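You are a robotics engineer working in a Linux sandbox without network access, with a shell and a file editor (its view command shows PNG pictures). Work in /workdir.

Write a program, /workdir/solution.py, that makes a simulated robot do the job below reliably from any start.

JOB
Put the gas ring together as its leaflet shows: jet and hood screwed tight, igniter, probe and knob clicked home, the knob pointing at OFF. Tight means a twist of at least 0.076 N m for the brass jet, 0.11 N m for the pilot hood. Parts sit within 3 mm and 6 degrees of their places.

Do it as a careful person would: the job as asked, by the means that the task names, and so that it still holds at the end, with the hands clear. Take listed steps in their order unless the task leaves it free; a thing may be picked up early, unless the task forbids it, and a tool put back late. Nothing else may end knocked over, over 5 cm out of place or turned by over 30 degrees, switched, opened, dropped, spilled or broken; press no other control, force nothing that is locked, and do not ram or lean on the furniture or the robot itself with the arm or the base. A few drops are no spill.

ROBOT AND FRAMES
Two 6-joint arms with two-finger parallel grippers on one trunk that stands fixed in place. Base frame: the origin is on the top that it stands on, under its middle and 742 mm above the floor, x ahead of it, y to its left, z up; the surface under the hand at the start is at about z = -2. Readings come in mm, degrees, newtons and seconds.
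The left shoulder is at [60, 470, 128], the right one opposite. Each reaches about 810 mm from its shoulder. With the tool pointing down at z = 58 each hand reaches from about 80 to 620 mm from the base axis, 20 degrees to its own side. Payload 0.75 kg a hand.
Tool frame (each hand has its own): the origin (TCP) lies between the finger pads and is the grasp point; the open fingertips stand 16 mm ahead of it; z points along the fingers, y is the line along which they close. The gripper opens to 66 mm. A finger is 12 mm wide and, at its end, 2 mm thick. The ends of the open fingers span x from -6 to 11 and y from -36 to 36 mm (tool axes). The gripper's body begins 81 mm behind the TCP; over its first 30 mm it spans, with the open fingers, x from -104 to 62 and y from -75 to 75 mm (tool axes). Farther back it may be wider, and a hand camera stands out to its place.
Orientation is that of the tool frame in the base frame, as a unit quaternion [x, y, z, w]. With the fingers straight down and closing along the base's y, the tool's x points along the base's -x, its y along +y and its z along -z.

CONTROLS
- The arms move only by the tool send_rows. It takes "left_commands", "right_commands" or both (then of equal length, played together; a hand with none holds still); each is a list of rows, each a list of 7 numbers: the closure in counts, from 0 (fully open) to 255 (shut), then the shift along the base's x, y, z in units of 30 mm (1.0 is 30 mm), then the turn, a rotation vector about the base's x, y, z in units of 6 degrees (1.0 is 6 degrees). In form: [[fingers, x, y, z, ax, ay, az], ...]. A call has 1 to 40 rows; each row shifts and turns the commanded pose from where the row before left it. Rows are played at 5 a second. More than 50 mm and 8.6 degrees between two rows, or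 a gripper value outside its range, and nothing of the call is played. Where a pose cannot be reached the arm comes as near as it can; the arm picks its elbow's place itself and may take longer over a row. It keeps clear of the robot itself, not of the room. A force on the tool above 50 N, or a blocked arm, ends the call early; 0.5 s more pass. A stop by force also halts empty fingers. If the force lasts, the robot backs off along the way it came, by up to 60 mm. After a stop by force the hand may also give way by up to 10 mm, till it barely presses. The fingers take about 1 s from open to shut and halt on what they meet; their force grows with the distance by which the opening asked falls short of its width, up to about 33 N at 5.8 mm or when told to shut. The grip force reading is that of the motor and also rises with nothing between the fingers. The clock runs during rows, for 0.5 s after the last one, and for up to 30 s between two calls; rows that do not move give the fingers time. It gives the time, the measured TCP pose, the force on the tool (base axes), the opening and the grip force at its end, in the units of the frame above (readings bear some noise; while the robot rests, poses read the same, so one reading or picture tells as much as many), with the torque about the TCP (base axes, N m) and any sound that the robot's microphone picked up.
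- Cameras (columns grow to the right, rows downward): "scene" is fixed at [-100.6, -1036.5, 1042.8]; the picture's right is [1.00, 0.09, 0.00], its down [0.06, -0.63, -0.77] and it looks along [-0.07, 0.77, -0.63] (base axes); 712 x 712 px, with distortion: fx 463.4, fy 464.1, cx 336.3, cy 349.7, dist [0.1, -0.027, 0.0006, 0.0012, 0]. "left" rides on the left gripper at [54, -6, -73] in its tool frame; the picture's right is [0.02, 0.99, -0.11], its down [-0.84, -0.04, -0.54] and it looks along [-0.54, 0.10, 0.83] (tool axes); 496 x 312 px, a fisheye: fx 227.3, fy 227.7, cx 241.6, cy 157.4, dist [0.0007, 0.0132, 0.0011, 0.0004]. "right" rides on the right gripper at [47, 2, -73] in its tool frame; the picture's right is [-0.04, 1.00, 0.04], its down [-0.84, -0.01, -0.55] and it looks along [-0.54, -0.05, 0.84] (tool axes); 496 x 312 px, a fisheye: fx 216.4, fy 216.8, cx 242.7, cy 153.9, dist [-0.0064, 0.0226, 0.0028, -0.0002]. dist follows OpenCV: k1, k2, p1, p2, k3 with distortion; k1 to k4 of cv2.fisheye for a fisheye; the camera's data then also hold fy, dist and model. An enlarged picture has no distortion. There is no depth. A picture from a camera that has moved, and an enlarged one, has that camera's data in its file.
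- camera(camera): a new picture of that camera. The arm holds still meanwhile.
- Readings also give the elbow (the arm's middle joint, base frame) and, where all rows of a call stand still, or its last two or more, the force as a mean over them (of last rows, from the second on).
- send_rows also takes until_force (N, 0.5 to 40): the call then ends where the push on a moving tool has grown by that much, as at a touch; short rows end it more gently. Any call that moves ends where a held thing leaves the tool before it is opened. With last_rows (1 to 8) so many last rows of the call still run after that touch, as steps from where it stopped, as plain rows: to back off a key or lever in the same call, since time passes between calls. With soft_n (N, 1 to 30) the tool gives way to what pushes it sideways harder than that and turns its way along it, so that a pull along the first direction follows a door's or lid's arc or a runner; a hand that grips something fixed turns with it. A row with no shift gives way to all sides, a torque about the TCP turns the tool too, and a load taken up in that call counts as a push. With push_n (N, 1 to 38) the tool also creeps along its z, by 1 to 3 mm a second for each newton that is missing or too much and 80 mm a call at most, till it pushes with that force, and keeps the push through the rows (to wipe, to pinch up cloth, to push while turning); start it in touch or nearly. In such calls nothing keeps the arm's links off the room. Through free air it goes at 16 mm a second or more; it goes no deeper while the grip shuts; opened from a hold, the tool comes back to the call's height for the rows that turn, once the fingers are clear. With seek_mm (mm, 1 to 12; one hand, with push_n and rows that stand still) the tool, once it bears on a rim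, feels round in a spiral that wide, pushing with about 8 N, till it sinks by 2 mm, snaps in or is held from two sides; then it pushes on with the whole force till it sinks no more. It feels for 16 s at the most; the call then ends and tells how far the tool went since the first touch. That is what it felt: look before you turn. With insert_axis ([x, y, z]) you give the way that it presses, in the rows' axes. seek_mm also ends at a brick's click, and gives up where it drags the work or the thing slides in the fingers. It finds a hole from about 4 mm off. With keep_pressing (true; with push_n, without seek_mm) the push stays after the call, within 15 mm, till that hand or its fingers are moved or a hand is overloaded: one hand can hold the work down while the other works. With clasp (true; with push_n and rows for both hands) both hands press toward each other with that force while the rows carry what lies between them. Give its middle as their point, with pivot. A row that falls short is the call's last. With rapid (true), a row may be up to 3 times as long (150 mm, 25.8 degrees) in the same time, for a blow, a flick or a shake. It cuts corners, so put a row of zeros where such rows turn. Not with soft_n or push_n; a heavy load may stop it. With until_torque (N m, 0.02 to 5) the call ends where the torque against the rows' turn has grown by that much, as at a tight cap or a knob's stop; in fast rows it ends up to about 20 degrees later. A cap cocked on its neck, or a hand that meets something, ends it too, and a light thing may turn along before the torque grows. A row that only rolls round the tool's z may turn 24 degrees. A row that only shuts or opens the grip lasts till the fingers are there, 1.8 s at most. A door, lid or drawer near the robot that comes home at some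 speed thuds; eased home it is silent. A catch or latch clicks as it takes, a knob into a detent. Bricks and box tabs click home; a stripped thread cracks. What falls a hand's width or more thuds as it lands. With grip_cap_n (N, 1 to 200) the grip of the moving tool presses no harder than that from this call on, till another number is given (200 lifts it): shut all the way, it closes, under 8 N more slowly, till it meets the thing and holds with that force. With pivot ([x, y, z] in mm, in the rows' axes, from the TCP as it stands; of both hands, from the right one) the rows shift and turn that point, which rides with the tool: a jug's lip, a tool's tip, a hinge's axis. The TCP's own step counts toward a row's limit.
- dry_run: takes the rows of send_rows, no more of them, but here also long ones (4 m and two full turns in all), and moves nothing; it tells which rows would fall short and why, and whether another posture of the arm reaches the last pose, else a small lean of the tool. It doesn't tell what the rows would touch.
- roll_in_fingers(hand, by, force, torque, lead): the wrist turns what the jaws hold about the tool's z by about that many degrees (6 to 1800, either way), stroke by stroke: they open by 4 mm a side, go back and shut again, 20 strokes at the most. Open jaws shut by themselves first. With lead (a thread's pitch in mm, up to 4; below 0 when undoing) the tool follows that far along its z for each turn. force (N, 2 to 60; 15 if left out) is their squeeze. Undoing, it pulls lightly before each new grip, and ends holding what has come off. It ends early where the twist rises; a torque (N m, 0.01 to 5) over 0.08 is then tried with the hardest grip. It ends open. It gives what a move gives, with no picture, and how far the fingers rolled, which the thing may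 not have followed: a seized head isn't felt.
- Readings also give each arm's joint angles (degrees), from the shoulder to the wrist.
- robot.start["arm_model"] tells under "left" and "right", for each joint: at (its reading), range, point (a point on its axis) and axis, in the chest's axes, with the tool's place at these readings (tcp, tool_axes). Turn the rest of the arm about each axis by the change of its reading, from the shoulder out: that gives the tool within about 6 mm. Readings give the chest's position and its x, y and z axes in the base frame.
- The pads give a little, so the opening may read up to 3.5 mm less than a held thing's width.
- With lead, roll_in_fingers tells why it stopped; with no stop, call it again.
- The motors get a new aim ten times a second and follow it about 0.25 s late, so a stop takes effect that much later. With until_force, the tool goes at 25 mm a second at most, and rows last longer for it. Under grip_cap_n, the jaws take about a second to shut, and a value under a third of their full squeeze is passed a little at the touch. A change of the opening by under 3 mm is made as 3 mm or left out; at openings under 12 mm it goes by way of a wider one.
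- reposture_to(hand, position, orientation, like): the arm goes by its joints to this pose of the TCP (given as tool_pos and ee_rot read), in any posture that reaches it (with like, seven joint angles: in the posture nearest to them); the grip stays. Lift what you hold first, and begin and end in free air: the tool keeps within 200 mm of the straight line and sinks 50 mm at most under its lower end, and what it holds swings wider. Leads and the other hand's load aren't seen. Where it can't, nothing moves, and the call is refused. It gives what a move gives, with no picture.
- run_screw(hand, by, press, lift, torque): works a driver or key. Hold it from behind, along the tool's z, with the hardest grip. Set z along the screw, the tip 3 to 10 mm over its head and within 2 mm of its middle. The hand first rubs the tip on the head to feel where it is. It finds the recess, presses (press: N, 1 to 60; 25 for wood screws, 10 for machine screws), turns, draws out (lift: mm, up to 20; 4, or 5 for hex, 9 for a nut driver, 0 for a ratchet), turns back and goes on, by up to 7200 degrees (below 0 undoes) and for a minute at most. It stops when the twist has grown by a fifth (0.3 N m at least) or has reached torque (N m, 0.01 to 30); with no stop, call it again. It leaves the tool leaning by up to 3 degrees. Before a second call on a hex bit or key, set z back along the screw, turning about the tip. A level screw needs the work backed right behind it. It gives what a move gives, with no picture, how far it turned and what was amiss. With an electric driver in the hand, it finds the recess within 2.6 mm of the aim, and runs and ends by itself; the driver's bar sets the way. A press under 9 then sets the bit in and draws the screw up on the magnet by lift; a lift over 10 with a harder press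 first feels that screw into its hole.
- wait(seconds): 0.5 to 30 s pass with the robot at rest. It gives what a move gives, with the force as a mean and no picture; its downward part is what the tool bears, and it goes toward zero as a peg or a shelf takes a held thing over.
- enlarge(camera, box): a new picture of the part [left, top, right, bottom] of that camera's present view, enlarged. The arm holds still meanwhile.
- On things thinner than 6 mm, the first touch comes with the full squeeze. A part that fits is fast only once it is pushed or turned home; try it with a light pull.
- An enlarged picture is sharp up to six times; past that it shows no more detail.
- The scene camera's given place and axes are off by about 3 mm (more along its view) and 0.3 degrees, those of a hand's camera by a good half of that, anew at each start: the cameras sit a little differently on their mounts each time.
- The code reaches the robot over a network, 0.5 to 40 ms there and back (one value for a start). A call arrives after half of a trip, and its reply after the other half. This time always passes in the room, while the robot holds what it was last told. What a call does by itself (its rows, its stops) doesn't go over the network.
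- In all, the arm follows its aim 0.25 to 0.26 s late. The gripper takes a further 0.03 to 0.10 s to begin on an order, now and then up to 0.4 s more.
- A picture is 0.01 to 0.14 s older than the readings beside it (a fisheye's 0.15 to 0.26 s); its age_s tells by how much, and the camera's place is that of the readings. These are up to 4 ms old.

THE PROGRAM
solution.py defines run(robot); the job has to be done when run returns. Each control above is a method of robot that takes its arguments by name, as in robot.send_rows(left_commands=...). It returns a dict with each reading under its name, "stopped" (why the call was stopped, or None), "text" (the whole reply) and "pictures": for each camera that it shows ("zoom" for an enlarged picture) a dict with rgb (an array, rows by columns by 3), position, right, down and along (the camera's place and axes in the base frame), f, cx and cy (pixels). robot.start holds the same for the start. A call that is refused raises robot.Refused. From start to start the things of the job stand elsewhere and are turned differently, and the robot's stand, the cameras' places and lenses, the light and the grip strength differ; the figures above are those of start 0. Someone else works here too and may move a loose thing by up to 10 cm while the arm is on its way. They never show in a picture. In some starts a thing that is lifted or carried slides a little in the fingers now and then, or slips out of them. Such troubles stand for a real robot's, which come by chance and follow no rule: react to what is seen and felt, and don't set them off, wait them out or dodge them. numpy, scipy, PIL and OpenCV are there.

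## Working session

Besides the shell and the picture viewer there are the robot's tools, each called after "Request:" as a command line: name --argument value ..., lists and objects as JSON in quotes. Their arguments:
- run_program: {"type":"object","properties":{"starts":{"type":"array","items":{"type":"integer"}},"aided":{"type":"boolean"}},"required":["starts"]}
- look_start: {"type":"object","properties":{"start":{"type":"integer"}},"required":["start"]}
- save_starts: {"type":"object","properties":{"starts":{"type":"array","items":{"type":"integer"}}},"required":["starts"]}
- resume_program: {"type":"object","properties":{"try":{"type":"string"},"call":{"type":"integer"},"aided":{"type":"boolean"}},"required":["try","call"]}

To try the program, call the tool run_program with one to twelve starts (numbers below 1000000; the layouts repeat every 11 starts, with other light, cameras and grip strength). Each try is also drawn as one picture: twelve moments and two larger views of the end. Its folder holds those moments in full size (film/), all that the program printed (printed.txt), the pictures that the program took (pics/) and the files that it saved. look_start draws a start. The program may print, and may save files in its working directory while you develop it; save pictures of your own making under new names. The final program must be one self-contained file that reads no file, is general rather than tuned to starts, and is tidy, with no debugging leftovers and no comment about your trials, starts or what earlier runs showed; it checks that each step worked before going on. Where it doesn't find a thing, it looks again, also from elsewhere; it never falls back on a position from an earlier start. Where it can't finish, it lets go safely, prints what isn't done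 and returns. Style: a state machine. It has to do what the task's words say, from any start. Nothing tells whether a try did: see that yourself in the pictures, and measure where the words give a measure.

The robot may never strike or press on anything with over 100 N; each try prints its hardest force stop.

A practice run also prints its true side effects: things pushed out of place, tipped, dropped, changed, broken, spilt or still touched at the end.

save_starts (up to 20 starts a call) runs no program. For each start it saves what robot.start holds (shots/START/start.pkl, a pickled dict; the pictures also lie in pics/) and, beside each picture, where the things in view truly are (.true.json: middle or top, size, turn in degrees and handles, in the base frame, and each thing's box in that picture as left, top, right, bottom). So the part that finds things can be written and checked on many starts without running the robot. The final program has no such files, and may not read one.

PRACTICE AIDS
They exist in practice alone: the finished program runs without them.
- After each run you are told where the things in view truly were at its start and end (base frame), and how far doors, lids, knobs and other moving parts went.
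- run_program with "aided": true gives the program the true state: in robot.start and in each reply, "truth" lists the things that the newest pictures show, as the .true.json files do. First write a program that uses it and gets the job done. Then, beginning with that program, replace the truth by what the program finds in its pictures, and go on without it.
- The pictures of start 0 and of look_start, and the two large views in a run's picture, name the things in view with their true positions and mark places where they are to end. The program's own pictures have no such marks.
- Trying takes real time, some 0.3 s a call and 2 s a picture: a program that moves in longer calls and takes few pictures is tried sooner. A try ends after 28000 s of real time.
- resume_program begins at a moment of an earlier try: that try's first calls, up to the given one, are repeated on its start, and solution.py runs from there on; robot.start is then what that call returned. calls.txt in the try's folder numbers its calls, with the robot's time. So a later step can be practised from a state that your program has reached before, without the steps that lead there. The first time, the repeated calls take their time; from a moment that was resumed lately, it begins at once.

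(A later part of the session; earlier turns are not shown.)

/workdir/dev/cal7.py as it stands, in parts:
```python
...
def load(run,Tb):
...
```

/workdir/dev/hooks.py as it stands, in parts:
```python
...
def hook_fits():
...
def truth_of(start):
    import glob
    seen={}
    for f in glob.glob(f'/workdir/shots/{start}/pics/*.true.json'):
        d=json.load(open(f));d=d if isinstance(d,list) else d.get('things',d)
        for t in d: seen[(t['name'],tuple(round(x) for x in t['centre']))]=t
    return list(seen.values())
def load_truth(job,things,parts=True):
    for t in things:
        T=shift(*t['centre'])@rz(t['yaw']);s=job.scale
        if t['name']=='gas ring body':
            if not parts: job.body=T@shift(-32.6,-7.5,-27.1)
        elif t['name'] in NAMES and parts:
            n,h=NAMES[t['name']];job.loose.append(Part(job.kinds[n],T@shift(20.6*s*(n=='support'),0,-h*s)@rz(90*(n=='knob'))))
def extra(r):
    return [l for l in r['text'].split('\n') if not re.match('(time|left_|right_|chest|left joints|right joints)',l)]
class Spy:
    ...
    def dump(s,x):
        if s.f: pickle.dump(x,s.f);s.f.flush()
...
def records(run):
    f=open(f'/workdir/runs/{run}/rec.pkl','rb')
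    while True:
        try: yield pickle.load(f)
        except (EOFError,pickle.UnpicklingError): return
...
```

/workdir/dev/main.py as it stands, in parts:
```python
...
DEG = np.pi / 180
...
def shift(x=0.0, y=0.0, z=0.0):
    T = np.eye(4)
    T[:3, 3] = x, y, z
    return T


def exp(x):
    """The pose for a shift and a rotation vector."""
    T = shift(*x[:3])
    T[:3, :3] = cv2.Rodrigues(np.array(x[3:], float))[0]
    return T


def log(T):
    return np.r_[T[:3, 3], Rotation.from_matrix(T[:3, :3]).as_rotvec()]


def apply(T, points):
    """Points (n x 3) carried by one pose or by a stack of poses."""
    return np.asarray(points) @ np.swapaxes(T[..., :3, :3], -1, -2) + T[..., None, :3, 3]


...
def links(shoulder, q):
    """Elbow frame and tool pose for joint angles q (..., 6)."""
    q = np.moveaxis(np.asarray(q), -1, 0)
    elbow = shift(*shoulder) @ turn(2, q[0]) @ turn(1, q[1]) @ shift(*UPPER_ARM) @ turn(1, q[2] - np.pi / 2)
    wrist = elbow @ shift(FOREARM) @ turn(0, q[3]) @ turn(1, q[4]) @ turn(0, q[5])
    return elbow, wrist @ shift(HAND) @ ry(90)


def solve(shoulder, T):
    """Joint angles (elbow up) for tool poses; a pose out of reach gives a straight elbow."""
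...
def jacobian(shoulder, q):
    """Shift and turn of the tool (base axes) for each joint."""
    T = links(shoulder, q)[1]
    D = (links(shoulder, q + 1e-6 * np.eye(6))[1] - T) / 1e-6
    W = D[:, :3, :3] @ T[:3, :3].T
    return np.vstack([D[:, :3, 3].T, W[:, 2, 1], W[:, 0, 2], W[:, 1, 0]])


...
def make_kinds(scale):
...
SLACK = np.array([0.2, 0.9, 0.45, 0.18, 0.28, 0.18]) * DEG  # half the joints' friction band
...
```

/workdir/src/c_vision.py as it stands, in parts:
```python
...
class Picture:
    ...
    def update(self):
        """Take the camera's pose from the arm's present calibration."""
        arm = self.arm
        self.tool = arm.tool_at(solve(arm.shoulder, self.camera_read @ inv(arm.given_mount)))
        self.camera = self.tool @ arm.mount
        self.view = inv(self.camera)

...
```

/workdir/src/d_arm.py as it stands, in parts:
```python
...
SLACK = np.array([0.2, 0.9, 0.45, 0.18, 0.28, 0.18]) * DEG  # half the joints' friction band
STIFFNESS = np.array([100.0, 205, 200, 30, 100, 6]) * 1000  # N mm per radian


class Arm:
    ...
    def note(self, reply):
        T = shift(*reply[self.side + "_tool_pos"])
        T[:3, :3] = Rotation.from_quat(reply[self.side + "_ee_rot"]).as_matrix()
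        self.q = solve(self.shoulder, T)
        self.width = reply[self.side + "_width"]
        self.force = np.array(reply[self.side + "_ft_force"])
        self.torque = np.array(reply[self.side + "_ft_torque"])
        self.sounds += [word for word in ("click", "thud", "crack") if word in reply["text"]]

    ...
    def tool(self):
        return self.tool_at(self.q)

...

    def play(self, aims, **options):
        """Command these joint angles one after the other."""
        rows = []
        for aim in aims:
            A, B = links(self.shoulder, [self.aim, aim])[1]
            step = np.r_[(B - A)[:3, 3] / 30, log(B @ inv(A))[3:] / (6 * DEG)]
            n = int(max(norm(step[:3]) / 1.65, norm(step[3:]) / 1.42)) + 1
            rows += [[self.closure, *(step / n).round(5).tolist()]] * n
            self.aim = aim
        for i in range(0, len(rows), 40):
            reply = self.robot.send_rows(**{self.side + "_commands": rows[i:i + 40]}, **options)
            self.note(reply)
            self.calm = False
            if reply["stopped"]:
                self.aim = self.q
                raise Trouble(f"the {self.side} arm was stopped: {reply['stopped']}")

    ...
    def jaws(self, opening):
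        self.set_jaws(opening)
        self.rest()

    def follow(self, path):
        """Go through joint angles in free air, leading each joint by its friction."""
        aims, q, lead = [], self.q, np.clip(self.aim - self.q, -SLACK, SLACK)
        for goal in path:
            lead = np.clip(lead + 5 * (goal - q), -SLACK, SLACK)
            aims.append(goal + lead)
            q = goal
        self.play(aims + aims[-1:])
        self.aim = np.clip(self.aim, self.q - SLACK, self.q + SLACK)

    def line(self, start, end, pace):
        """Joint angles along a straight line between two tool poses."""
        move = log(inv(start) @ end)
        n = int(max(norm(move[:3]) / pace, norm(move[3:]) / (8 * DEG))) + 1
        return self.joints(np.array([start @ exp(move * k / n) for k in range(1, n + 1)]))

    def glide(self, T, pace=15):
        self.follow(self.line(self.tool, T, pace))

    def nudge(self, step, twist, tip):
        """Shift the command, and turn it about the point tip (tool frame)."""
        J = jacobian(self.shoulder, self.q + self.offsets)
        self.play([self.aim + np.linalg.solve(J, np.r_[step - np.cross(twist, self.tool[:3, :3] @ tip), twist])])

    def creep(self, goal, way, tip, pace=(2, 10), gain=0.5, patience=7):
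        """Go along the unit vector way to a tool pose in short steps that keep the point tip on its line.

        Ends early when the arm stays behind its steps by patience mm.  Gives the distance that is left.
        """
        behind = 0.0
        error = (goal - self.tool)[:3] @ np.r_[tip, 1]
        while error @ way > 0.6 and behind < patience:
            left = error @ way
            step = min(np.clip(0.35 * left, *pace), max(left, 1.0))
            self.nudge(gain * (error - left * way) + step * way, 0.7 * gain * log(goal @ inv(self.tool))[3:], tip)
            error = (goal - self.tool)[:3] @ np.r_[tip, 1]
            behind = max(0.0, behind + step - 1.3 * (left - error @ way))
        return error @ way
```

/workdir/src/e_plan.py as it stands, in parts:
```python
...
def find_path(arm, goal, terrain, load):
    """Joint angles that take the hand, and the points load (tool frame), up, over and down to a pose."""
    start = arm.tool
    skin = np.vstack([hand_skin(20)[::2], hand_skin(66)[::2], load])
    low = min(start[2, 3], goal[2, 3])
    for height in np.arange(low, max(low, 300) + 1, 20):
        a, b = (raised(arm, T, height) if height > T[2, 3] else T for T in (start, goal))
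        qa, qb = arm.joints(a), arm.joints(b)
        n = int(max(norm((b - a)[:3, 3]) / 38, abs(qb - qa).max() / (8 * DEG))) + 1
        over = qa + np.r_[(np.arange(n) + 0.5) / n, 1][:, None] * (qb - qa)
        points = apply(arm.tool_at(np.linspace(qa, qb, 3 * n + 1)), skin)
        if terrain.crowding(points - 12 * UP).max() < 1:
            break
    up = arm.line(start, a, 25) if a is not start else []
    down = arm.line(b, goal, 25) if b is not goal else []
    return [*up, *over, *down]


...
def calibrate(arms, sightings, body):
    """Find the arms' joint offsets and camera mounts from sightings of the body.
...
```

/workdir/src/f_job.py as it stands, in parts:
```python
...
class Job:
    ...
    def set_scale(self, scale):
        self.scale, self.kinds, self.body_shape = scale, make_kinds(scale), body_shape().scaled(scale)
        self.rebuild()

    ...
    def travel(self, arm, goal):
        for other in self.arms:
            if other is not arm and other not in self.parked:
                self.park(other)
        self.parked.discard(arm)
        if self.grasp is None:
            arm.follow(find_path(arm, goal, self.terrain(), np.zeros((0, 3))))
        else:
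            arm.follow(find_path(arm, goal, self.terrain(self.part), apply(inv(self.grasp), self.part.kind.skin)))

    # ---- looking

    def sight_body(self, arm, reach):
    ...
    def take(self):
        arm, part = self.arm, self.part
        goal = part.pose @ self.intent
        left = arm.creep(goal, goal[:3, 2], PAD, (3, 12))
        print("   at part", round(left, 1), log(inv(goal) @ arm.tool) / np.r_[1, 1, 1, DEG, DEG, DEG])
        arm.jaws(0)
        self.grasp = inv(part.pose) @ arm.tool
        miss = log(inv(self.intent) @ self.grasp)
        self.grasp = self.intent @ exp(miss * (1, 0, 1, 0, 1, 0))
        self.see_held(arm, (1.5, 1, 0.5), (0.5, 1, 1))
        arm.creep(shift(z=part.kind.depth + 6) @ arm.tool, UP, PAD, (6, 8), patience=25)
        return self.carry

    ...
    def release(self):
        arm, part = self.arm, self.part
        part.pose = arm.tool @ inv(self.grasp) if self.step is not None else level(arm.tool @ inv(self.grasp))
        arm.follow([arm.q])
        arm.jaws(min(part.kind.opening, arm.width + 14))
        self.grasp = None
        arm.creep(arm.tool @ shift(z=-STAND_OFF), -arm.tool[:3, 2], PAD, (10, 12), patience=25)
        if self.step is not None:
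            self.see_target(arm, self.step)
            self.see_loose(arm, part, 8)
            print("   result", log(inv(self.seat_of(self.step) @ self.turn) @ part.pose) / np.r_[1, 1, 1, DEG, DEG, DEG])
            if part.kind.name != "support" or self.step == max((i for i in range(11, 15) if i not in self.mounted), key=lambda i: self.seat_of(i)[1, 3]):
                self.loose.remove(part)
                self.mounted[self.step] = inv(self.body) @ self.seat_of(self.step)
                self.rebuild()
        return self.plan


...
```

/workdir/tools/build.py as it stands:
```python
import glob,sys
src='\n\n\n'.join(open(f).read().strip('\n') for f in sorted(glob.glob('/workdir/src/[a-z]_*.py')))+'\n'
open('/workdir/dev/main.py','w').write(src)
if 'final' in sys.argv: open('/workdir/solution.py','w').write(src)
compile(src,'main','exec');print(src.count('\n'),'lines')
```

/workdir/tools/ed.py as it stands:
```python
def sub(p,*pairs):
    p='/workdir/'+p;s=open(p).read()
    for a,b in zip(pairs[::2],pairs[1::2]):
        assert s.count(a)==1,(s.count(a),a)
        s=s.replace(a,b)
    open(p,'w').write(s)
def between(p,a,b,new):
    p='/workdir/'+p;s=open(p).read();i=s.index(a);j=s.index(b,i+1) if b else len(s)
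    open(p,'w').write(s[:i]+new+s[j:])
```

View /workdir/pics/m.png

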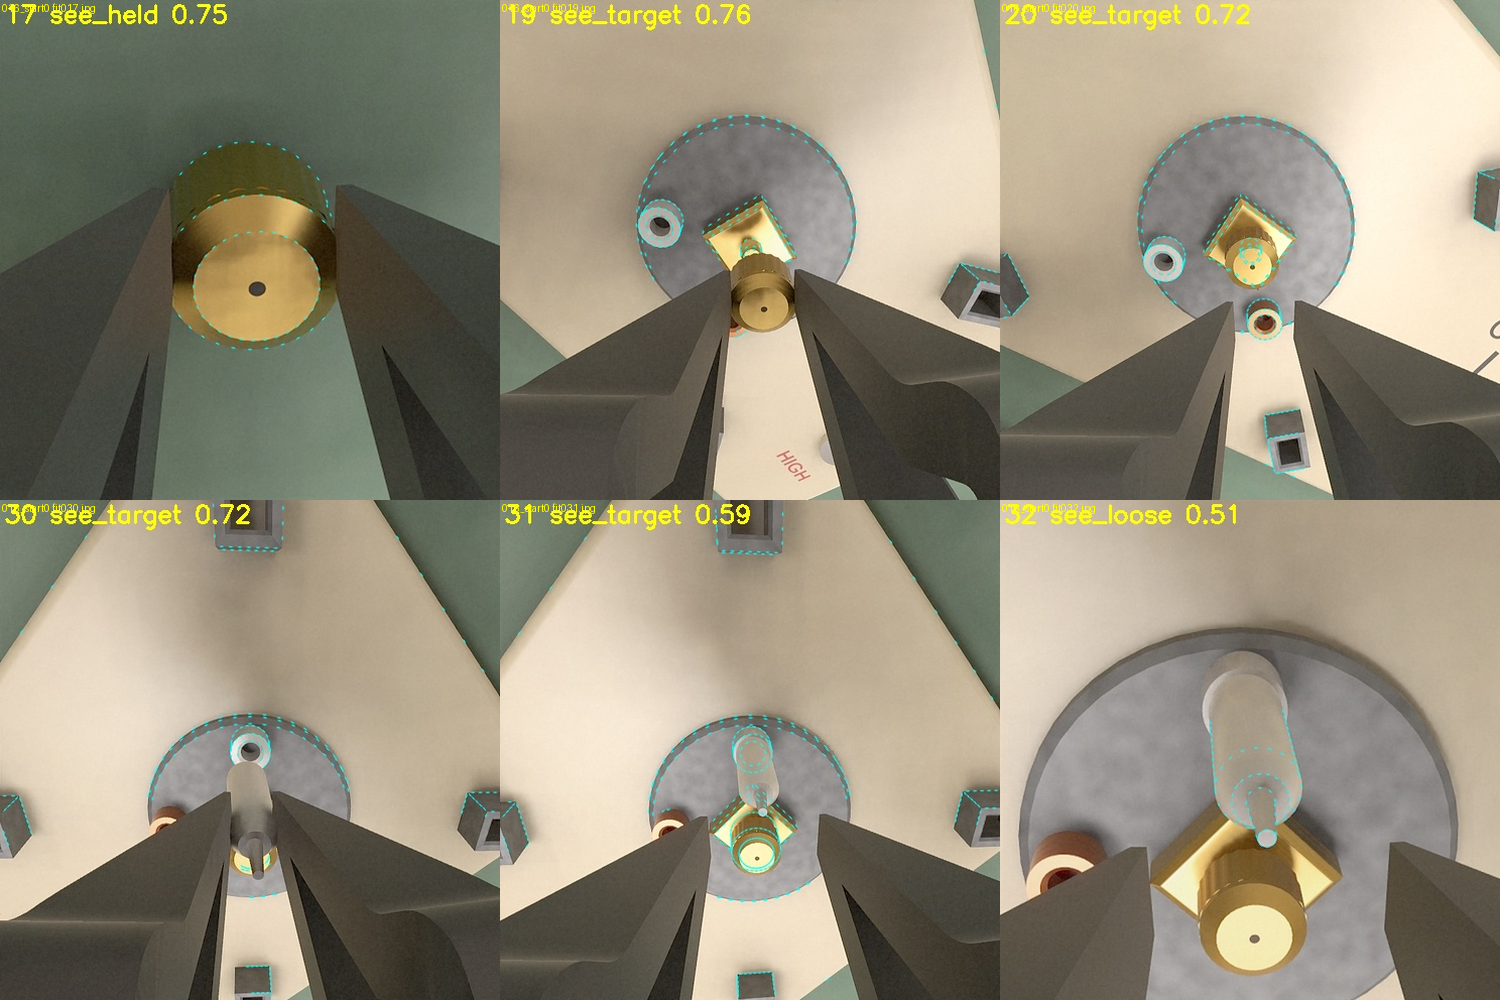

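```bash
cd /workdir && cat > dev/t.py <<'E'
from hooks import *
R=list(records('016_start0'))
sh=np.array([60,470,128.])
for i in list(range(54,80))+list(range(133,162)):
    n,k,r=R[i]
    if n!='send_rows' or 'left_commands' not in k: continue
    rows=np.array(k['left_commands']);T=shift(*r['left_tool_pos']);T[:3,:3]=Rotation.from_quat(r['left_ee_rot']).as_matrix()
    q=solve(sh,T);w=np.r_[r['left_ft_force'],np.multiply(r['left_ft_torque'],1000)]
    print(i,len(rows),rows[:,1:4].sum(0)*30,T[:3,3],w[:3],-jacobian(sh,q).T@w/1000)
E
cd dev && python3 t.py; sed -n 1,12p ../runs/016_start0/calls.txt | cut -c1-150
```

```text
54 1 [-0.47  0.26 -5.25] [217.6 -32.4  23.7] [ 2.9 -7.6  0.6] [-0.26  0.95  2.3  -0.07  1.41 -0.  ]
55 1 [-0.81 -0.29 -4.17] [217.4 -34.   23.3] [ 1.7 -5.8  1.8] [0.02 1.37 2.04 0.1  0.99 0.04]
56 1 [0. 0. 0.] [217.2 -33.7  22.7] [ 0.7 -6.7  2.7] [0.66 1.92 2.48 0.2  1.11 0.04]
59 1 [ 0.04 -0.09  5.99] [216.5 -32.3  22.8] [-2.4  5.9  0.5] [ 0.29 -0.11 -1.4   0.07 -0.97 -0.01]
60 1 [ 0.37 -0.74  5.98] [216.1 -30.4  24.7] [-2.5  8.2 -3.3] [-0.04 -2.4  -3.18 -0.03 -1.48  0.01]
61 1 [ 0.55 -1.66  5.99] [216.7 -33.1  29.8] [-1.9  7.3 -3.4] [-0.2  -2.35 -2.91 -0.07 -1.3   0.01]
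62 1 [ 0.24 -0.33  5.98] [216.5 -32.3  30.4] [-1.9  5.7 -4.1] [ 0.09 -2.54 -2.65  0.03 -0.97 -0.03]
63 1 [ 0.32 -0.68  5.85] [216.2 -31.5  31.2] [-0.9  2.4 -5.8] [ 0.1  -3.08 -2.14  0.   -0.26 -0.02]
64 1 [ 0.47 -1.06  5.09] [215.7 -32.6  35.7] [-0.4  0.2 -4.8] [ 0.16 -2.49 -1.39  0.05  0.02  0.01]
65 9 [ 69.4  226.73  46.13] [285.8 185.9 103.3] [ 6.5 -8.   0.6] [-0.06  0.27  3.24 -0.03  1.85  0.02]
69 2 [ -1.75   2.97 -19.93] [287.  189.5  92.5] [ 0.5 -2.   4.3] [ 0.32  1.4   1.57  0.12  0.16 -0.01]
70 1 [-1.12 -0.36 -4.31] [286.9 189.5  88.4] [ 1.7 -1.3  4.1] [-0.21  1.4   1.63 -0.09  0.25  0.03]
71 1 [-1.01 -0.42 -2.87] [286.5 190.   85.5] [ 1.1 -0.4  4. ] [-0.22  1.27  1.19 -0.13 -0.02 -0.  ]
72 1 [-0.79 -0.68 -1.99] [285.5 189.7  83.6] [ 1.8 -0.4  3.5] [-0.36  1.11  1.2  -0.22  0.07 -0.05]
73 1 [-0.29 -0.53 -2.  ] [284.1 188.5  80.8] [1.3 0.1 3.1] [-0.41  0.91  0.82 -0.19 -0.11  0.02]
74 1 [ 0.45  0.03 -1.01] [284.5 188.2  79.9] [ 1.7 -1.5  3.7] [-0.14  1.25  1.54 -0.09  0.24 -0.  ]
75 1 [ 0.03  0.16 -3.93] [284.  188.7  76.8] [ 1.4 -1.6  4.7] [-0.08  1.6   1.76 -0.01  0.21  0.04]
76 1 [ 0.15  0.04 -2.85] [284.2 189.   74.8] [ 1.8 -1.5 11.1] [-0.17  3.9   3.47 -0.07  0.21 -0.  ]
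77 1 [ 0.11 -0.03 -2.5 ] [284.2 189.1  74.7] [ 0.1  0.1 18.1] [-0.07  6.13  4.35 -0.12 -0.41  0.01]
78 1 [ 0.1  -0.03 -2.5 ] [284.3 189.   74.4] [-1.4  2.4 18.8] [-0.16  6.23  3.6  -0.16 -0.96  0.01]
79 1 [ 0.07  0.01 -2.5 ] [284.3 188.9  74.6] [-2.8  3.3 23.8] [ 0.03  7.88  4.31 -0.09 -1.34  0.01]
134 18 [-107.29 -461.84 -175.6 ] [176.7  24.9  59. ] [ 0.1 -3.1  4.3] [ 0.32  1.97  1.88  0.01  0.35 -0.  ]
137 2 [ 1.23 -1.87  7.17] [175.9  24.6  54.2] [ 2.1 -9.7  0.4] [ 0.19  0.68  2.98  0.03  1.74 -0.  ]
140 1 [ 0.8  -0.45 -9.46] [177.1  22.8  49.4] [ 1.9 -6.4  1.7] [-0.09  1.09  2.37 -0.09  1.11 -0.01]
141 1 [ 0.18  0.53 -7.8 ] [177.6  23.3  46.2] [ 1.5 -4.7  3.6] [-0.09  1.84  2.33 -0.04  0.75 -0.03]
142 1 [0. 0. 0.] [177.6  23.7  45. ] [ 1.5 -5.8  3.2] [ 0.06  1.74  2.57 -0.05  0.96 -0.05]
145 1 [ 0.03 -0.05  6.  ] [177.1  24.7  44.9] [-1.2  2.  -0.3] [ 0.3  -0.1  -0.57  0.08 -0.22  0.  ]
146 1 [ 0.26 -0.48  6.  ] [177.2  26.8  46.5] [-0.6  6.3 -3.9] [-0.48 -2.07 -2.82 -0.23 -1.    0.02]
147 1 [ 0.2  -1.5   6.01] [177.2  27.   48.4] [-0.6  3.7 -4.7] [-0.21 -2.26 -2.26 -0.   -0.52  0.04]
148 1 [ 0.18 -1.56  6.03] [177.5  25.1  52.3] [-0.9  2.2 -5.4] [ 0.13 -2.44 -1.98  0.11 -0.21  0.01]
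149 1 [ 0.02 -0.64  5.18] [177.6  24.1  57.7] [ 0.7 -2.1 -4.7] [-0.09 -1.88 -0.46 -0.05  0.59  0.02]
150 30 [124.52 194.33  29.43] [303.2 212.4 109.4] [ 0.1 -1.9  3.9] [ 0.38  1.16  1.25  0.24 -0.    0.05]
154 2 [-0.03  0.91 -2.4 ] [302.3 213.7  97.4] [ 6.7 -5.9 -0.3] [-0.31 -0.05  2.58 -0.22  1.56  0.02]
155 1 [ 0.57 -0.25 -2.  ] [303.2 213.5  96.2] [ 5.8 -7.3  0.9] [0.25 0.39 3.04 0.11 1.63 0.04]
156 1 [ 0.1  -0.09 -1.99] [303.5 213.5  92.7] [ 6.9 -7.5  0.6] [0.03 0.38 3.31 0.03 1.84 0.03]
157 1 [-0.05 -0.01 -3.32] [303.8 213.1  91.6] [ 4.5 -7.2  2.2] [ 0.61  0.82  3.07  0.26  1.4  -0.01]
158 1 [-0.14  0.1  -2.94] [303.7 212.9  91.1] [ 3.2 -4.4  2.3] [ 0.27  0.71  2.09  0.06  0.77 -0.02]
159 1 [-0.13  0.16 -2.76] [303.7 213.3  89.1] [ 3.5 -3.5  2.3] [-0.07  0.77  2.01 -0.02  0.74  0.02]
160 1 [-0.14  0.09 -2.48] [303.5 213.3  87.6] [ 1.9 -2.6  3.8] [ 0.19  1.19  1.8   0.07  0.35 -0.05]
161 1 [-0.11  0.1  -2.48] [303.4 213.3  87.2] [ 2.6 -4.4 11.3] [ 0.42  3.81  4.28  0.2   0.58 -0.03]
1 3.5 s send_rows
2 7.5 s send_rows
3 8.5 s wait
4 8.5 s enlarge
5 11.5 s send_rows
6 12.5 s wait
7 12.5 s enlarge
8 16.2 s send_rows
9 17.2 s wait
10 17.2 s enlarge
11 21.6 s send_rows
12 22.6 s wait
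```

```bash
cd /workdir && cat > dev/t.py <<'E'
from hooks import *
R=list(records('016_start0'))
sh=np.array([60,470,128.])
def pose(r):
    T=shift(*r['left_tool_pos']);T[:3,:3]=Rotation.from_quat(r['left_ee_rot']).as_matrix();return T
for i,(n,k,r) in enumerate(R):
    if n=='wait' and 'left_commands' in R[i-1][1]: print(i,len(R[i-1][1]['left_commands']),(pose(r)-pose(R[i-1][2]))[:3,3])
C=pose(R[0][2]);rows=[]
for i,(n,k,r) in enumerate(R[:80]):
    if 'left_commands' in k:
        for row in np.array(k['left_commands']):
            C[:3,3]+=row[1:4]*30;C[:3,:3]=exp(np.r_[0,0,0,row[4:]*6*DEG])[:3,:3]@C[:3,:3]
        q=solve(sh,pose(r));J=jacobian(sh,q);f=np.array(r['left_ft_force']);m=np.array(r['left_ft_torque'])
        if i>50: print(i,(solve(sh,shift(z=10)@C)-q)/DEG,-J[:3].T@f/1000,-J[3:].T@m)
E
cd dev && python3 t.py
```

```text
3 17 [0. 0. 0.]
6 12 [-0.4 -0.2  0. ]
9 15 [0.  0.2 0. ]
12 19 [0.  0.  0.1]
15 18 [ 0.3 -0.7  0.5]
18 15 [0. 0. 0.]
21 17 [-0.5 -0.3  0. ]
47 39 [ 0.  -0.3  0. ]
50 2 [-0.1  0.  -0.1]
57 1 [0. 0. 0.]
66 9 [ 0.3  0.3 -0.2]
89 1 [0.  0.  0.3]
135 18 [-0.1  0.1 -0.3]
138 2 [0. 0. 0.]
143 1 [0. 0. 0.]
151 30 [0. 0. 0.]
182 1 [0. 0. 0.]
52 [ 0.15 -2.74  1.   -0.39 -1.    0.6 ] [-0.02  2.04  3.45 -0.03  2.04  0.  ] [-0.03 -0.22 -0.22 -0.01 -0.23  0.03]
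53 [ 0.06 -2.45  0.87 -0.17 -0.86  0.13] [0.19 1.25 2.8  0.06 1.84 0.  ] [-0.02 -0.2  -0.2  -0.   -0.2   0.02]
54 [-0.04 -2.2   0.83 -0.3  -1.03  0.2 ] [-0.26  1.16  2.51 -0.11  1.62  0.  ] [-0.   -0.21 -0.21  0.04 -0.21 -0.  ]
55 [-0.01 -1.93  1.08 -0.42 -1.1   0.48] [0.06 1.58 2.26 0.01 1.2  0.  ] [-0.04 -0.22 -0.22  0.1  -0.22  0.04]
56 [-0.03 -1.83  0.77 -0.34 -0.81  0.08] [0.7  2.12 2.68 0.24 1.32 0.  ] [-0.04 -0.2  -0.2  -0.04 -0.2   0.04]
59 [ 0.01 -2.28  0.42 -0.39 -0.57  0.13] [ 0.28 -0.4  -1.7   0.11 -1.27  0.  ] [ 0.01  0.3   0.3  -0.05  0.3  -0.01]
60 [ 0.   -2.55  0.11 -0.36 -0.83 -0.01] [-0.03 -2.62 -3.39  0.01 -1.69  0.  ] [-0.01  0.21  0.21 -0.04  0.21  0.01]
61 [ 0.04 -2.85  0.5  -0.38 -1.02 -0.02] [-0.19 -2.53 -3.09 -0.05 -1.49  0.  ] [-0.01  0.19  0.19 -0.02  0.19  0.01]
62 [ 0.07 -3.3   0.26 -0.45 -0.89 -0.02] [ 0.06 -2.74 -2.85  0.04 -1.17  0.  ] [ 0.03  0.2   0.2  -0.02  0.2  -0.03]
63 [ 0.09 -3.76  0.09 -0.46 -0.99 -0.05] [ 0.08 -3.29 -2.35  0.05 -0.47  0.  ] [ 0.02  0.21  0.21 -0.04  0.21 -0.02]
64 [ 0.12 -3.6  -0.28 -0.27 -0.71 -0.01] [ 0.17 -2.55 -1.45  0.07 -0.04  0.  ] [-0.01  0.06  0.06 -0.02  0.06  0.01]
65 [ 0.35 -2.56  0.6  -0.14 -1.03 -0.14] [-0.04  0.47  3.44 -0.06  2.06  0.  ] [-0.02 -0.2  -0.2   0.02 -0.2   0.02]
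69 [ 0.   -0.94  0.34 -0.33 -0.35  0.03] [0.31 1.62 1.78 0.14 0.38 0.  ] [ 0.01 -0.22 -0.22 -0.02 -0.22 -0.01]
70 [-0.14 -1.12  0.64 -0.36 -0.68 -0.01] [-0.18  1.56  1.79 -0.11  0.41  0.  ] [-0.03 -0.16 -0.16  0.02 -0.16  0.03]
71 [-0.3  -1.02  0.49 -0.38 -0.55 -0.07] [-0.22  1.48  1.4  -0.13  0.19  0.  ] [ 0.   -0.21 -0.21 -0.   -0.21 -0.  ]
72 [-0.3  -0.89  0.34 -0.4  -0.44  0.02] [-0.41  1.32  1.41 -0.22  0.28  0.  ] [ 0.05 -0.21 -0.21 -0.   -0.21 -0.05]
73 [-0.12 -1.03  0.36 -0.35 -0.49  0.26] [-0.39  1.15  1.06 -0.2   0.14  0.  ] [-0.02 -0.24 -0.24  0.01 -0.24  0.02]
74 [-0.08 -1.06  0.43 -0.35 -0.53  0.39] [-0.14  1.44  1.73 -0.09  0.44  0.  ] [-0.   -0.19 -0.19  0.   -0.19 -0.  ]
75 [-0.04 -0.99  0.51 -0.37 -0.84  0.23] [-0.04  1.8   1.96 -0.04  0.41  0.  ] [-0.04 -0.2  -0.2   0.03 -0.2   0.04]
76 [-0.07 -0.9   0.57 -0.38 -1.02  0.2 ] [-0.17  4.11  3.68 -0.13  0.43  0.  ] [ 0.   -0.21 -0.21  0.05 -0.21 -0.  ]
77 [-0.03 -0.52  0.58 -0.45 -1.18  0.28] [-0.05  6.5   4.73 -0.09 -0.04  0.  ] [-0.02 -0.38 -0.38 -0.04 -0.38  0.01]
78 [ 0.03 -0.27  0.72 -0.55 -1.47  0.38] [-0.14  6.61  3.98 -0.13 -0.58  0.  ] [-0.02 -0.38 -0.38 -0.04 -0.38  0.01]
79 [ 0.01  0.03  0.89 -0.47 -1.84  0.21] [ 0.05  8.33  4.76 -0.04 -0.89  0.  ] [-0.02 -0.45 -0.45 -0.05 -0.45  0.01]
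```

```bash
cd /workdir && cat > dev/t.py <<'E'
from hooks import *
for run in ['014_start0','014_start1','014_start6','014_start8','015_start0','016_start0']:
  try: R=list(records(run))
  except Exception as e: print(run,e);continue
  for side,sh in (('left',np.array([60,470,128.])),('right',np.array([60,-470,128.]))):
    def pose(r):
        T=shift(*r[side+'_tool_pos']);T[:3,:3]=Rotation.from_quat(r[side+'_ee_rot']).as_matrix();return T
    C=pose(R[0][2]);data=[];lead=np.zeros(6);qc=solve(sh,C);q0=qc
    for i,(n,k,r) in enumerate(R):
        if n=='roll_in_fingers' and side=='left': break
        if side+'_commands' in k:
            if extra(r): break
            for row in np.array(k[side+'_commands']):
                C[:3,3]+=row[1:4]*30;C[:3,:3]=exp(np.r_[0,0,0,row[4:]*6*DEG])[:3,:3]@C[:3,:3]
                q=solve(sh,C);lead=np.clip(lead+q-qc,-SLACK,SLACK);qc=q
            if r[side+'_ft_force'][2]<8: data.append((C.copy(),solve(sh,pose(r)),lead/SLACK))
    if len(data)<7: continue
    Cs=np.array([d[0] for d in data]);Q=np.array([d[1] for d in data]);L=np.array([d[2] for d in data])
    el,T=links(sh,Q);u=np.c_[np.cos(Q[:,0]),np.sin(Q[:,0])]
    re=((el[:,:2,3]-sh[:2])*u).sum(1);rw=((T[:,:2,3]-130*T[:,:2,2]-sh[:2])*u).sum(1)
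    def res(x):
        C2=Cs.copy();C2[:,:3,3]+=x[:3];C2[:,:3,:3]=exp(np.r_[0,0,0,x[3:6]*DEG])[:3,:3]@C2[:,:3,:3]
        d=(solve(sh,C2)-Q)/DEG-L*x[6:12]
        d[:,1]-=x[12]*(0.75*rw+0.25*re)/400;d[:,2]-=x[13]*(rw-re)/300
        return d.ravel()
    x=least_squares(res,np.zeros(14),loss='soft_l1',f_scale=.3).x
    print(run,side,len(data),x[:3],x[6:12],x[12:],res(x).reshape(-1,6).std(0))
E
cd dev && python3 t.py
```

```text
014_start0 left 15 [ 0.96 -0.97  8.47] [0.07 0.83 0.44 0.33 0.58 0.18] [-1.31 -0.59] [0.49 0.54 0.63 0.73 0.97 0.87]
014_start0 right 15 [-2.22 -9.41  2.25] [ 0.01  0.92  0.07 -0.68  0.12  0.86] [-1.65  1.08] [0.32 0.87 1.6  1.18 1.56 0.9 ]
014_start1 left 13 [-1.26  2.6   1.03] [ 0.14  0.26  0.36 -0.33  0.2   0.16] [-0.24  0.15] [0.5  0.35 0.24 0.43 0.4  0.71]
014_start1 right 15 [ 2.11  4.9  10.73] [0.21 0.78 0.28 0.48 0.78 0.01] [-0.58 -2.15] [0.28 0.55 0.94 0.87 1.22 0.69]
014_start6 left 16 [-2.66  1.28  8.39] [ 0.14  0.92  0.48  0.35  0.65 -0.08] [-1.22 -0.06] [0.48 0.49 0.77 1.51 0.99 1.41]
014_start6 right 16 [-0.96 -3.7   0.62] [0.03 0.84 0.02 0.1  0.24 0.77] [-1.11  0.57] [0.44 0.59 0.88 1.25 1.03 1.11]
014_start8 left 15 [-0.32  0.2  13.27] [ 0.21  1.17  0.82  0.37  0.86 -0.71] [-1.64 -0.76] [0.44 0.63 0.92 0.99 0.95 0.95]
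014_start8 right 9 [ 0.9  -1.37 11.83] [0.02 1.03 0.22 0.49 0.03 0.61] [-1.79 -0.51] [0.29 0.38 0.66 0.73 0.76 0.68]
015_start0 left 14 [-3.51  4.85  2.76] [0.11 1.02 0.49 0.08 0.07 0.15] [-1.83  0.94] [0.09 0.19 0.33 0.08 0.56 0.17]
016_start0 left 29 [0.08 0.11 6.42] [0.07 0.92 0.54 0.15 0.25 0.28] [-1.44 -0.41] [0.4  0.36 0.36 0.53 0.58 0.59]
016_start0 right 39 [ 0.48 -1.18  6.82] [0.32 1.01 0.6  0.07 0.32 0.04] [-1.01 -0.23] [0.35 0.64 1.16 0.58 1.12 0.45]
```

```bash
cd /workdir && cat > dev/t.py <<'E'
from hooks import *
for run in ['014_start0','014_start1','014_start6','014_start8','016_start0']:
  R=list(records(run))
  for side,sh in (('left',np.array([60,470,128.])),('right',np.array([60,-470,128.]))):
    def pose(r):
        T=shift(*r[side+'_tool_pos']);T[:3,:3]=Rotation.from_quat(r[side+'_ee_rot']).as_matrix();return T
    D=[]
    for i,(n,k,r) in enumerate(R):
        if len(k.get(side+'_commands',[]))>1 and not extra(r):
            q=solve(sh,pose(r));J=jacobian(sh,q);f=np.array(r[side+'_ft_force']);m=np.array(r[side+'_ft_torque'])
            D.append(np.r_[(-J[:3].T@f/1000)[:3],(-J[3:].T@m)[3:],f[2]])
    D=np.array(D);print(run,side,len(D),D.min(0),D.max(0))
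E
cd dev && python3 t.py
```

```text
014_start0 left 15 [-1.39 -1.15 -3.51 -0.1  -0.27 -0.06 -4.5 ] [1.26 0.73 3.38 0.11 0.24 0.1  4.5 ]
014_start0 right 15 [-1.92 -3.06 -4.33 -0.09 -0.28 -0.05 -6.2 ] [1.9  1.04 4.05 0.12 0.24 0.08 6.5 ]
014_start1 left 15 [-0.95 -0.66 -2.77 -0.12 -0.29 -0.05 -5.6 ] [0.97 0.61 2.68 0.12 0.33 0.07 4.9 ]
014_start1 right 15 [-1.74 -2.8  -4.18 -0.06 -0.21 -0.04 -6.8 ] [1.1  1.96 3.31 0.13 0.21 0.08 5.1 ]
014_start6 left 15 [-2.38 -1.86 -3.7  -0.08 -0.27 -0.05 -5.3 ] [2.02 0.3  2.67 0.09 0.31 0.08 1.8 ]
014_start6 right 15 [-2.2  -2.32 -4.31 -0.09 -0.26 -0.05 -9.6 ] [2.49 1.81 3.95 0.12 0.23 0.07 4.2 ]
014_start8 left 15 [-1.16 -2.12 -4.09 -0.11 -0.29 -0.05 -6.1 ] [1.86 1.34 3.72 0.1  0.29 0.06 3.9 ]
014_start8 right 14 [-1.51 -2.26 -4.18 -0.12 -0.25 -0.07 -8.9 ] [1.79 1.43 3.2  0.1  0.2  0.05 4.6 ]
016_start0 left 20 [-1.33 -1.37 -3.78 -0.09 -0.25 -0.03 -5.8 ] [0.88 3.14 3.76 0.09 0.26 0.07 8.5 ]
016_start0 right 15 [-2.34 -2.26 -4.02 -0.09 -0.26 -0.06 -7.1 ] [1.76 5.44 5.48 0.12 0.27 0.05 8.9 ]
```

```bash
cd /workdir && cat > /tmp/e.py <<'E'
import sys; sys.path.insert(0,'/workdir/tools')
from ed import *
sub('src/d_arm.py','("click", "thud", "crack")','("click", "snap", "thud", "crack")',
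'''            A, B = links(self.shoulder, [self.aim, aim])[1]
''','''            A, B = self.command(self.aim), self.command(aim)
''',
'''    def play(self, aims, **options):''','''    def command(self, aim):
        """The pose to command so that the arm sags to these joint angles."""
        reach = norm((links(self.shoulder, aim)[1] @ shift(z=-130))[:2, 3] - self.shoulder[:2])
        return links(self.shoulder, aim - np.array([0, reach / 310, 0.4, 0, 0, 0]) * DEG)[1]

    def play(self, aims, **options):''',
'''        aims, q, lead = [], self.q, np.clip(self.aim - self.q, -SLACK, SLACK)
''','''        aims, start, q, lead = [], self.q, self.q, np.clip(self.aim - self.q, -SLACK, SLACK)
''',
'''        self.aim = np.clip(self.aim, self.q - SLACK, self.q + SLACK)
''','''        dragged = (abs(lead) >= SLACK) & (abs(self.q - start) > SLACK)
        self.aim = self.q + np.where(dragged, lead, np.clip(self.aim - self.q, -SLACK, SLACK))
''')
between('src/d_arm.py','    def creep(',None,'''    def creep(self, goal, way, tip, pace=(2, 10), gain=0.5):
        """Go along the unit vector way to a tool pose in short steps that keep the point tip on its line.

        Ends early where the hand bears on something.  Gives the distance that is left.
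        """
        behind = 0.0
        error = (goal - self.tool)[:3] @ np.r_[tip, 1]
        while error @ way > 0.6 and behind < 22 and (self.force[2] < TOUCH or way[2] > 0):
            left = error @ way
            step = min(np.clip(0.35 * left, *pace), max(left, 1.0))
            self.nudge(gain * (error - left * way) + step * way, 0.7 * gain * log(goal @ inv(self.tool))[3:], tip)
            error = (goal - self.tool)[:3] @ np.r_[tip, 1]
            behind = max(0.0, behind + step - 1.3 * (left - error @ way))
        return error @ way

    def press(self, force):
        """Shift the command so that the hand bears down harder by about that many newtons."""
        self.play([self.aim - jacobian(self.shoulder, self.q)[2] * force / STIFFNESS])
''')
sub('src/d_arm.py','''# N mm per radian
''','''# N mm per radian
TOUCH = 9.5  # N: an upward force that the joints' friction does not explain
''')
sub('src/e_plan.py','''    down = arm.line(b, goal, 25) if b is not goal else []
    return [*up, *over, *down]''','''    return [*up, *over]''','up, over and down to a pose','up and over to above a pose')
sub('src/f_job.py','''apply(inv(self.grasp), self.part.kind.skin)))
''','''apply(inv(self.grasp), self.part.kind.skin)))
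        if norm((arm.tool - goal)[:3, 3]) > 8:
            arm.glide(goal, 25)
''',', (6, 8), patience=25)',', (6, 8))',', (10, 12), patience=25)',', (10, 12))')
E
python3 /tmp/e.py && python3 tools/build.py
cat >> dev/hooks.py <<'E'
class P(pickle.Pickler):
    def persistent_id(s,o):
        if isinstance(o,(Spy,Replay)): return 'robot'
        if isinstance(o,Kind): return o.name
def save_state(job,state,n):
    d={k:v for k,v in job.__dict__.items() if k not in('kinds',) and not callable(v)}
    with open('state%d.pkl'%n,'wb') as f:
        pickle.dump(job.scale,f);P(f).dump((d,state.__name__))
def load_state(robot,run,n):
    job=Job.__new__(Job);f=open(f'/workdir/runs/{run}/state{n}.pkl','rb');scale=pickle.load(f);kinds=make_kinds(scale)
    class U(pickle.Unpickler):
        def persistent_load(s,i): return robot if i=='robot' else kinds[i]
    d,name=U(f).load();job.__dict__.update(d);job.set_scale(scale);job.kinds=kinds
    if robot is not None: robot.n=n
    return job,name
def drive(job,state,until=lambda s:False):
    r=job.robot
    while state:
        print('>',state.__name__,r.n,r.last['time']);save_state(job,state,r.n)
        if until(state): break
        state=state()
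E
cat > dev/exp2.py <<'E'
import sys; sys.path.insert(0,'/workdir/dev')
from hooks import *
@quiet
def run(robot):
    hook_fits();robot=Spy(robot);job=Job(robot);tr=truth_of(0)
    load_truth(job,tr,False)
    job.calibrate();load_truth(job,tr+[dict(name='gas knob',centre=(494,41,9),yaw=-114)])
    drive(job,job.plan,lambda s:s.__name__=='fasten')
    arm=job.arm;foot=inv(job.grasp)[:3,3]
    at=lambda:apply(inv(job.target)@arm.tool,[foot])[0]
    arm.press(-3)
    for i in range(2):
        r=robot.roll_in_fingers(hand=arm.side,by=720,force=15,torque=0.15,lead=1.5);arm.note(r);arm.aim=arm.q
        print(r['time'],r['stopped'],at(),arm.q/DEG,arm.torque)
        if r['stopped']: break
    job.release()
E
cp dev/exp2.py solution.py
```

```text
1101 lines
```

Request:
run_program --starts '[0]'

```text
start 0: the program ran to its end; ended at 253 s after 94 calls; force stops 0; side effects: none; picture: runs/017_start0/film.png
truly, at the start (base frame, mm): gas ring body middle [250.0, 175.0, 25.0], turned -174.0 degrees; air collar middle [467.0, 501.0, 17.0], turned -120.0 degrees; burner dish middle [293.0, 440.0, 10.0], turned 9.0 degrees; burner cross middle [438.0, 374.0, 20.0], turned -86.0 degrees; burner head middle [425.0, 232.0, 7.0], turned 129.0 degrees; burner head middle [564.0, 435.0, 7.0], turned 26.0 degrees; burner head middle [127.0, -34.0, 7.0], turned -96.0 degrees; burner head middle [445.0, 92.0, 7.0], turned -91.0 degrees; pan support middle [343.0, -123.0, 49.0], turned -74.0 degrees; pan support middle [388.0, -110.0, 49.0], turned -74.0 degrees; pan support middle [433.0, -97.0, 49.0], turned -74.0 degrees; pan support middle [477.0, -84.0, 49.0], turned -74.0 degrees; brass jet middle [214.0, -37.0, 6.0], turned 117.0 degrees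; pilot hood middle [456.0, 181.0, 5.0], turned -119.0 degrees; spark igniter middle [401.0, -210.0, 33.0], turned -13.0 degrees; flame probe middle [464.0, -195.0, 33.0], turned -4.0 degrees
truly, at the end (base frame, mm): gas ring body middle [250.0, 175.0, 25.0], turned -174.0 degrees; air collar middle [467.0, 501.0, 17.0], turned -120.0 degrees; burner dish middle [293.0, 440.0, 10.0], turned 9.0 degrees; burner cross middle [438.0, 374.0, 20.0], turned -86.0 degrees; burner head middle [425.0, 232.0, 7.0], turned 129.0 degrees; burner head middle [564.0, 435.0, 7.0], turned 26.0 degrees; burner head middle [127.0, -34.0, 7.0], turned -96.0 degrees; burner head middle [445.0, 92.0, 7.0], turned -91.0 degrees; pan support middle [343.0, -123.0, 49.0], turned -74.0 degrees; pan support middle [388.0, -110.0, 49.0], turned -74.0 degrees; pan support middle [433.0, -97.0, 49.0], turned -74.0 degrees; pan support middle [477.0, -84.0, 49.0], turned -74.0 degrees; brass jet middle [282.0, 186.0, 52.0], turned -145.0 degrees; pilot hood middle [456.0, 181.0, 5.0], turned -119.0 degrees; spark igniter middle [401.0, -210.0, 33.0], turned -13.0 degrees; flame probe middle [464.0, -195.0, 33.0], turned -4.0 degrees
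#20   body 0.74 [ 0.35 -0.42 -0.09  0.    0.   -0.02]
#21   loose 0.72 [ 0.01 -0.22 -2.67 -0.12 -0.1   5.88]
   result [-0.1   0.18 -0.11  0.1  -0.26 95.48]
```

```bash
cd /workdir && tail -n +15 runs/017_start0/log.txt | cut -c1-320
```

```text
calibrated 0.9989355848730012 0.5550871569448378 [285.87 188.06  -1.53  -0.    -0.    -3.03] [array([ 0.36, -0.54, -0.06, -0.62, -0.79,  2.17]), array([-0.84,  0.13, -0.01,  3.05, -1.45, -1.44])]
> plan 44 83.3
PLAN jet [np.float64(0.4)] left 0 lean 0
> approach 44 83.3
#15   loose 0.77 [-0.13 -4.51 -0.64  0.06 -0.06 -1.7 ]
#16   loose 0.75 [ 0.38  0.32 -0.    0.17  0.03 -0.73]
> take 51 101.4
   at part -0.3 [-0.28  1.03  0.33 -0.17 -0.07  0.2 ]
#17   held 0.76 16.3 [-0.02  0.19  0.04  0.28 -0.18 -0.  ]
> carry 67 112.9
> seat 68 115.5
#18   held 0.75 16.3 [-0.04 -0.    0.03 -0.08  0.16 -0.  ]
#19   body 0.77 [-0.11  0.31  0.29  0.    0.    0.02]
   entry [-0.07 -1.34  7.34] [ 0.11 -0.1   0.01] [-2.3  3.5  0.1]
   down 5.0 [0.3  0.18 4.96] [-1.9  4.2 12.6] []
> fasten 81 124.0
      [83 roll_in_fingers] ['fingers rolled: 481.0', 'strokes: 6']
188.7 None [ 0.18 -0.01  4.96] [-51.92   8.39 111.6    0.91  61.02 149.08] [0.14 0.09 0.  ]
      [84 roll_in_fingers] ['fingers rolled: 623.0', 'strokes: 6', 'stopped: the twist at the wrist rose to the torque asked for']
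246.8 the twist at the wrist rose to the torque asked for [ 0.24 -0.08  2.46] [-52.02   8.56 111.91   1.    60.39  60.07] [ 0.15  0.05 -0.06]
#20   body 0.74 [ 0.35 -0.42 -0.09  0.    0.   -0.02]
#21   loose 0.72 [ 0.01 -0.22 -2.67 -0.12 -0.1   5.88]
   result [-0.1   0.18 -0.11  0.1  -0.26 95.48]
```

```bash
cd /workdir && cat > dev/exp3.py <<'E'
import sys; sys.path.insert(0,'/workdir/dev')
from hooks import *
@quiet
def run(robot):
    hook_fits();robot=Spy(robot);job,name=load_state(robot,'017_start0',81)
    arm=job.arm;foot=inv(job.grasp)[:3,3]
    at=lambda:apply(inv(job.target)@arm.tool,[foot])[0]
    R=np.eye(6)[5]*DEG
    n=0
    for stroke in range(5):
        while arm.q[5]<160*DEG and n<14:
            t=arm.torque@arm.tool[:3,2]
            if t<-.09: n+=1
            arm.play([arm.aim+R*(2 if n else 16)]);print(round(arm.q[5]/DEG,1),round((arm.aim-arm.q)[5]/DEG,1),at(),arm.force,arm.torque,arm.width,robot.last['left_finger_force'])
        if n>=14: break
        arm.press(-3);arm.jaws(28);arm.play([arm.aim-R*320]);print('back',at());arm.jaws(0);arm.press(3)
    arm.press(-3)
    job.release()
E
cp dev/exp3.py solution.py
```

```text
(no output)
```

Request:
resume_program --try "017_start0" --call 81

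```text
start 0: the program ran to its end; ended at 156 s after 37 calls; force stops 0; side effects: none; picture: runs/018_start0/film.png
truly, at the start (base frame, mm): gas ring body middle [250.0, 175.0, 25.0], turned -174.0 degrees; air collar middle [467.0, 501.0, 17.0], turned -120.0 degrees; burner dish middle [293.0, 440.0, 10.0], turned 9.0 degrees; burner cross middle [438.0, 374.0, 20.0], turned -86.0 degrees; burner head middle [425.0, 232.0, 7.0], turned 129.0 degrees; burner head middle [564.0, 435.0, 7.0], turned 26.0 degrees; burner head middle [127.0, -34.0, 7.0], turned -96.0 degrees; burner head middle [445.0, 92.0, 7.0], turned -91.0 degrees; pan support middle [343.0, -123.0, 49.0], turned -74.0 degrees; pan support middle [388.0, -110.0, 49.0], turned -74.0 degrees; pan support middle [433.0, -97.0, 49.0], turned -74.0 degrees; pan support middle [477.0, -84.0, 49.0], turned -74.0 degrees; brass jet middle [214.0, -37.0, 6.0], turned 117.0 degrees; pilot hood middle [456.0, 181.0, 5.0], turned -119.0 degrees; spark igniter middle [401.0, -210.0, 33.0], turned -13.0 degrees; flame probe middle [464.0, -195.0, 33.0], turned -4.0 degrees
truly, at the end (base frame, mm): gas ring body middle [250.0, 175.0, 25.0], turned -174.0 degrees; air collar middle [467.0, 501.0, 17.0], turned -120.0 degrees; burner dish middle [293.0, 440.0, 10.0], turned 9.0 degrees; burner cross middle [438.0, 374.0, 20.0], turned -86.0 degrees; burner head middle [425.0, 232.0, 7.0], turned 129.0 degrees; burner head middle [564.0, 435.0, 7.0], turned 26.0 degrees; burner head middle [127.0, -34.0, 7.0], turned -96.0 degrees; burner head middle [445.0, 92.0, 7.0], turned -91.0 degrees; pan support middle [343.0, -123.0, 49.0], turned -74.0 degrees; pan support middle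 [388.0, -110.0, 49.0], turned -74.0 degrees; pan support middle [433.0, -97.0, 49.0], turned -74.0 degrees; pan support middle [477.0, -84.0, 49.0], turned -74.0 degrees; brass jet middle [282.0, 186.0, 56.0], turned -165.0 degrees; pilot hood middle [456.0, 181.0, 5.0], turned -119.0 degrees; spark igniter middle [401.0, -210.0, 33.0], turned -13.0 degrees; flame probe middle [464.0, -195.0, 33.0], turned -4.0 degrees
#1   body 0.73 [ 0.05 -0.1   0.05 -0.01 -0.   -0.04]
#2   loose 0.75 [ 0.72  0.02 -1.36  0.61 -0.41  8.58]
   result [  0.1   -0.17   3.5   -1.06  -0.28 -18.4 ]
```

```bash
cd /workdir && cat $(ls -d runs/* | tail -1)/log.txt | cut -c1-200
```

```text
165.5 0.2 [-0.1   0.82  4.58] [-0.4  1.1  9.7] [0.23 0.21 0.03] 16.1 33.2
      [85 send_rows] ['left hand out of reach, approached as far as the arm can: row 2 (row 2: joint 6 at its end (1 is at the shoulder); short by 2.0 mm and 6.0 degrees)']
back [-0.49  2.65  4.31]
      [90 send_rows] ['left hand out of reach, approached as far as the arm can: row 1 (row 1: joint 6 at its end (1 is at the shoulder); short by 5.0 mm and 8.0 degrees)']
back [0.21 1.67 4.76]
      [95 send_rows] ['left hand out of reach, approached as far as the arm can: row 1 (row 1: joint 6 at its end (1 is at the shoulder); short by 1.0 mm and 8.0 degrees)']
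back [0.75 0.62 4.63]
      [100 send_rows] ['left hand out of reach, approached as far as the arm can: row 1 (row 1: joint 6 at its end (1 is at the shoulder); short by 2.0 mm and 8.0 degrees)']
back [0.04 0.07 4.73]
      [105 send_rows] ['left hand out of reach, approached as far as the arm can: row 1 (row 1: joint 6 at its end (1 is at the shoulder); short by 1.0 mm and 8.0 degrees)']
back [-0.09  0.46  4.92]
      [109 send_rows] ['left hand out of reach, approached as far as the arm can: row 1 (row 1: joint 6 at its end (1 is at the shoulder); short by 2.0 mm and 7.0 degrees)']
#1   body 0.73 [ 0.05 -0.1   0.05 -0.01 -0.   -0.04]
#2   loose 0.75 [ 0.72  0.02 -1.36  0.61 -0.41  8.58]
   result [  0.1   -0.17   3.5   -1.06  -0.28 -18.4 ]
```

```bash
cd /workdir && python3 - <<'E'
import sys; sys.path.insert(0,'/workdir/tools')
from ed import *
sub('dev/exp3.py','arm.play([arm.aim-R*320])','arm.play([arm.aim-R*k for k in range(8,321,8)])','arm.q[5]<160','arm.q[5]<150',"arm.aim+R*(2 if n else 16)]","arm.aim+R*k for k in ([2] if n else [8,16,24])]")
E
cp dev/exp3.py solution.py
```

```text
(no output)
```

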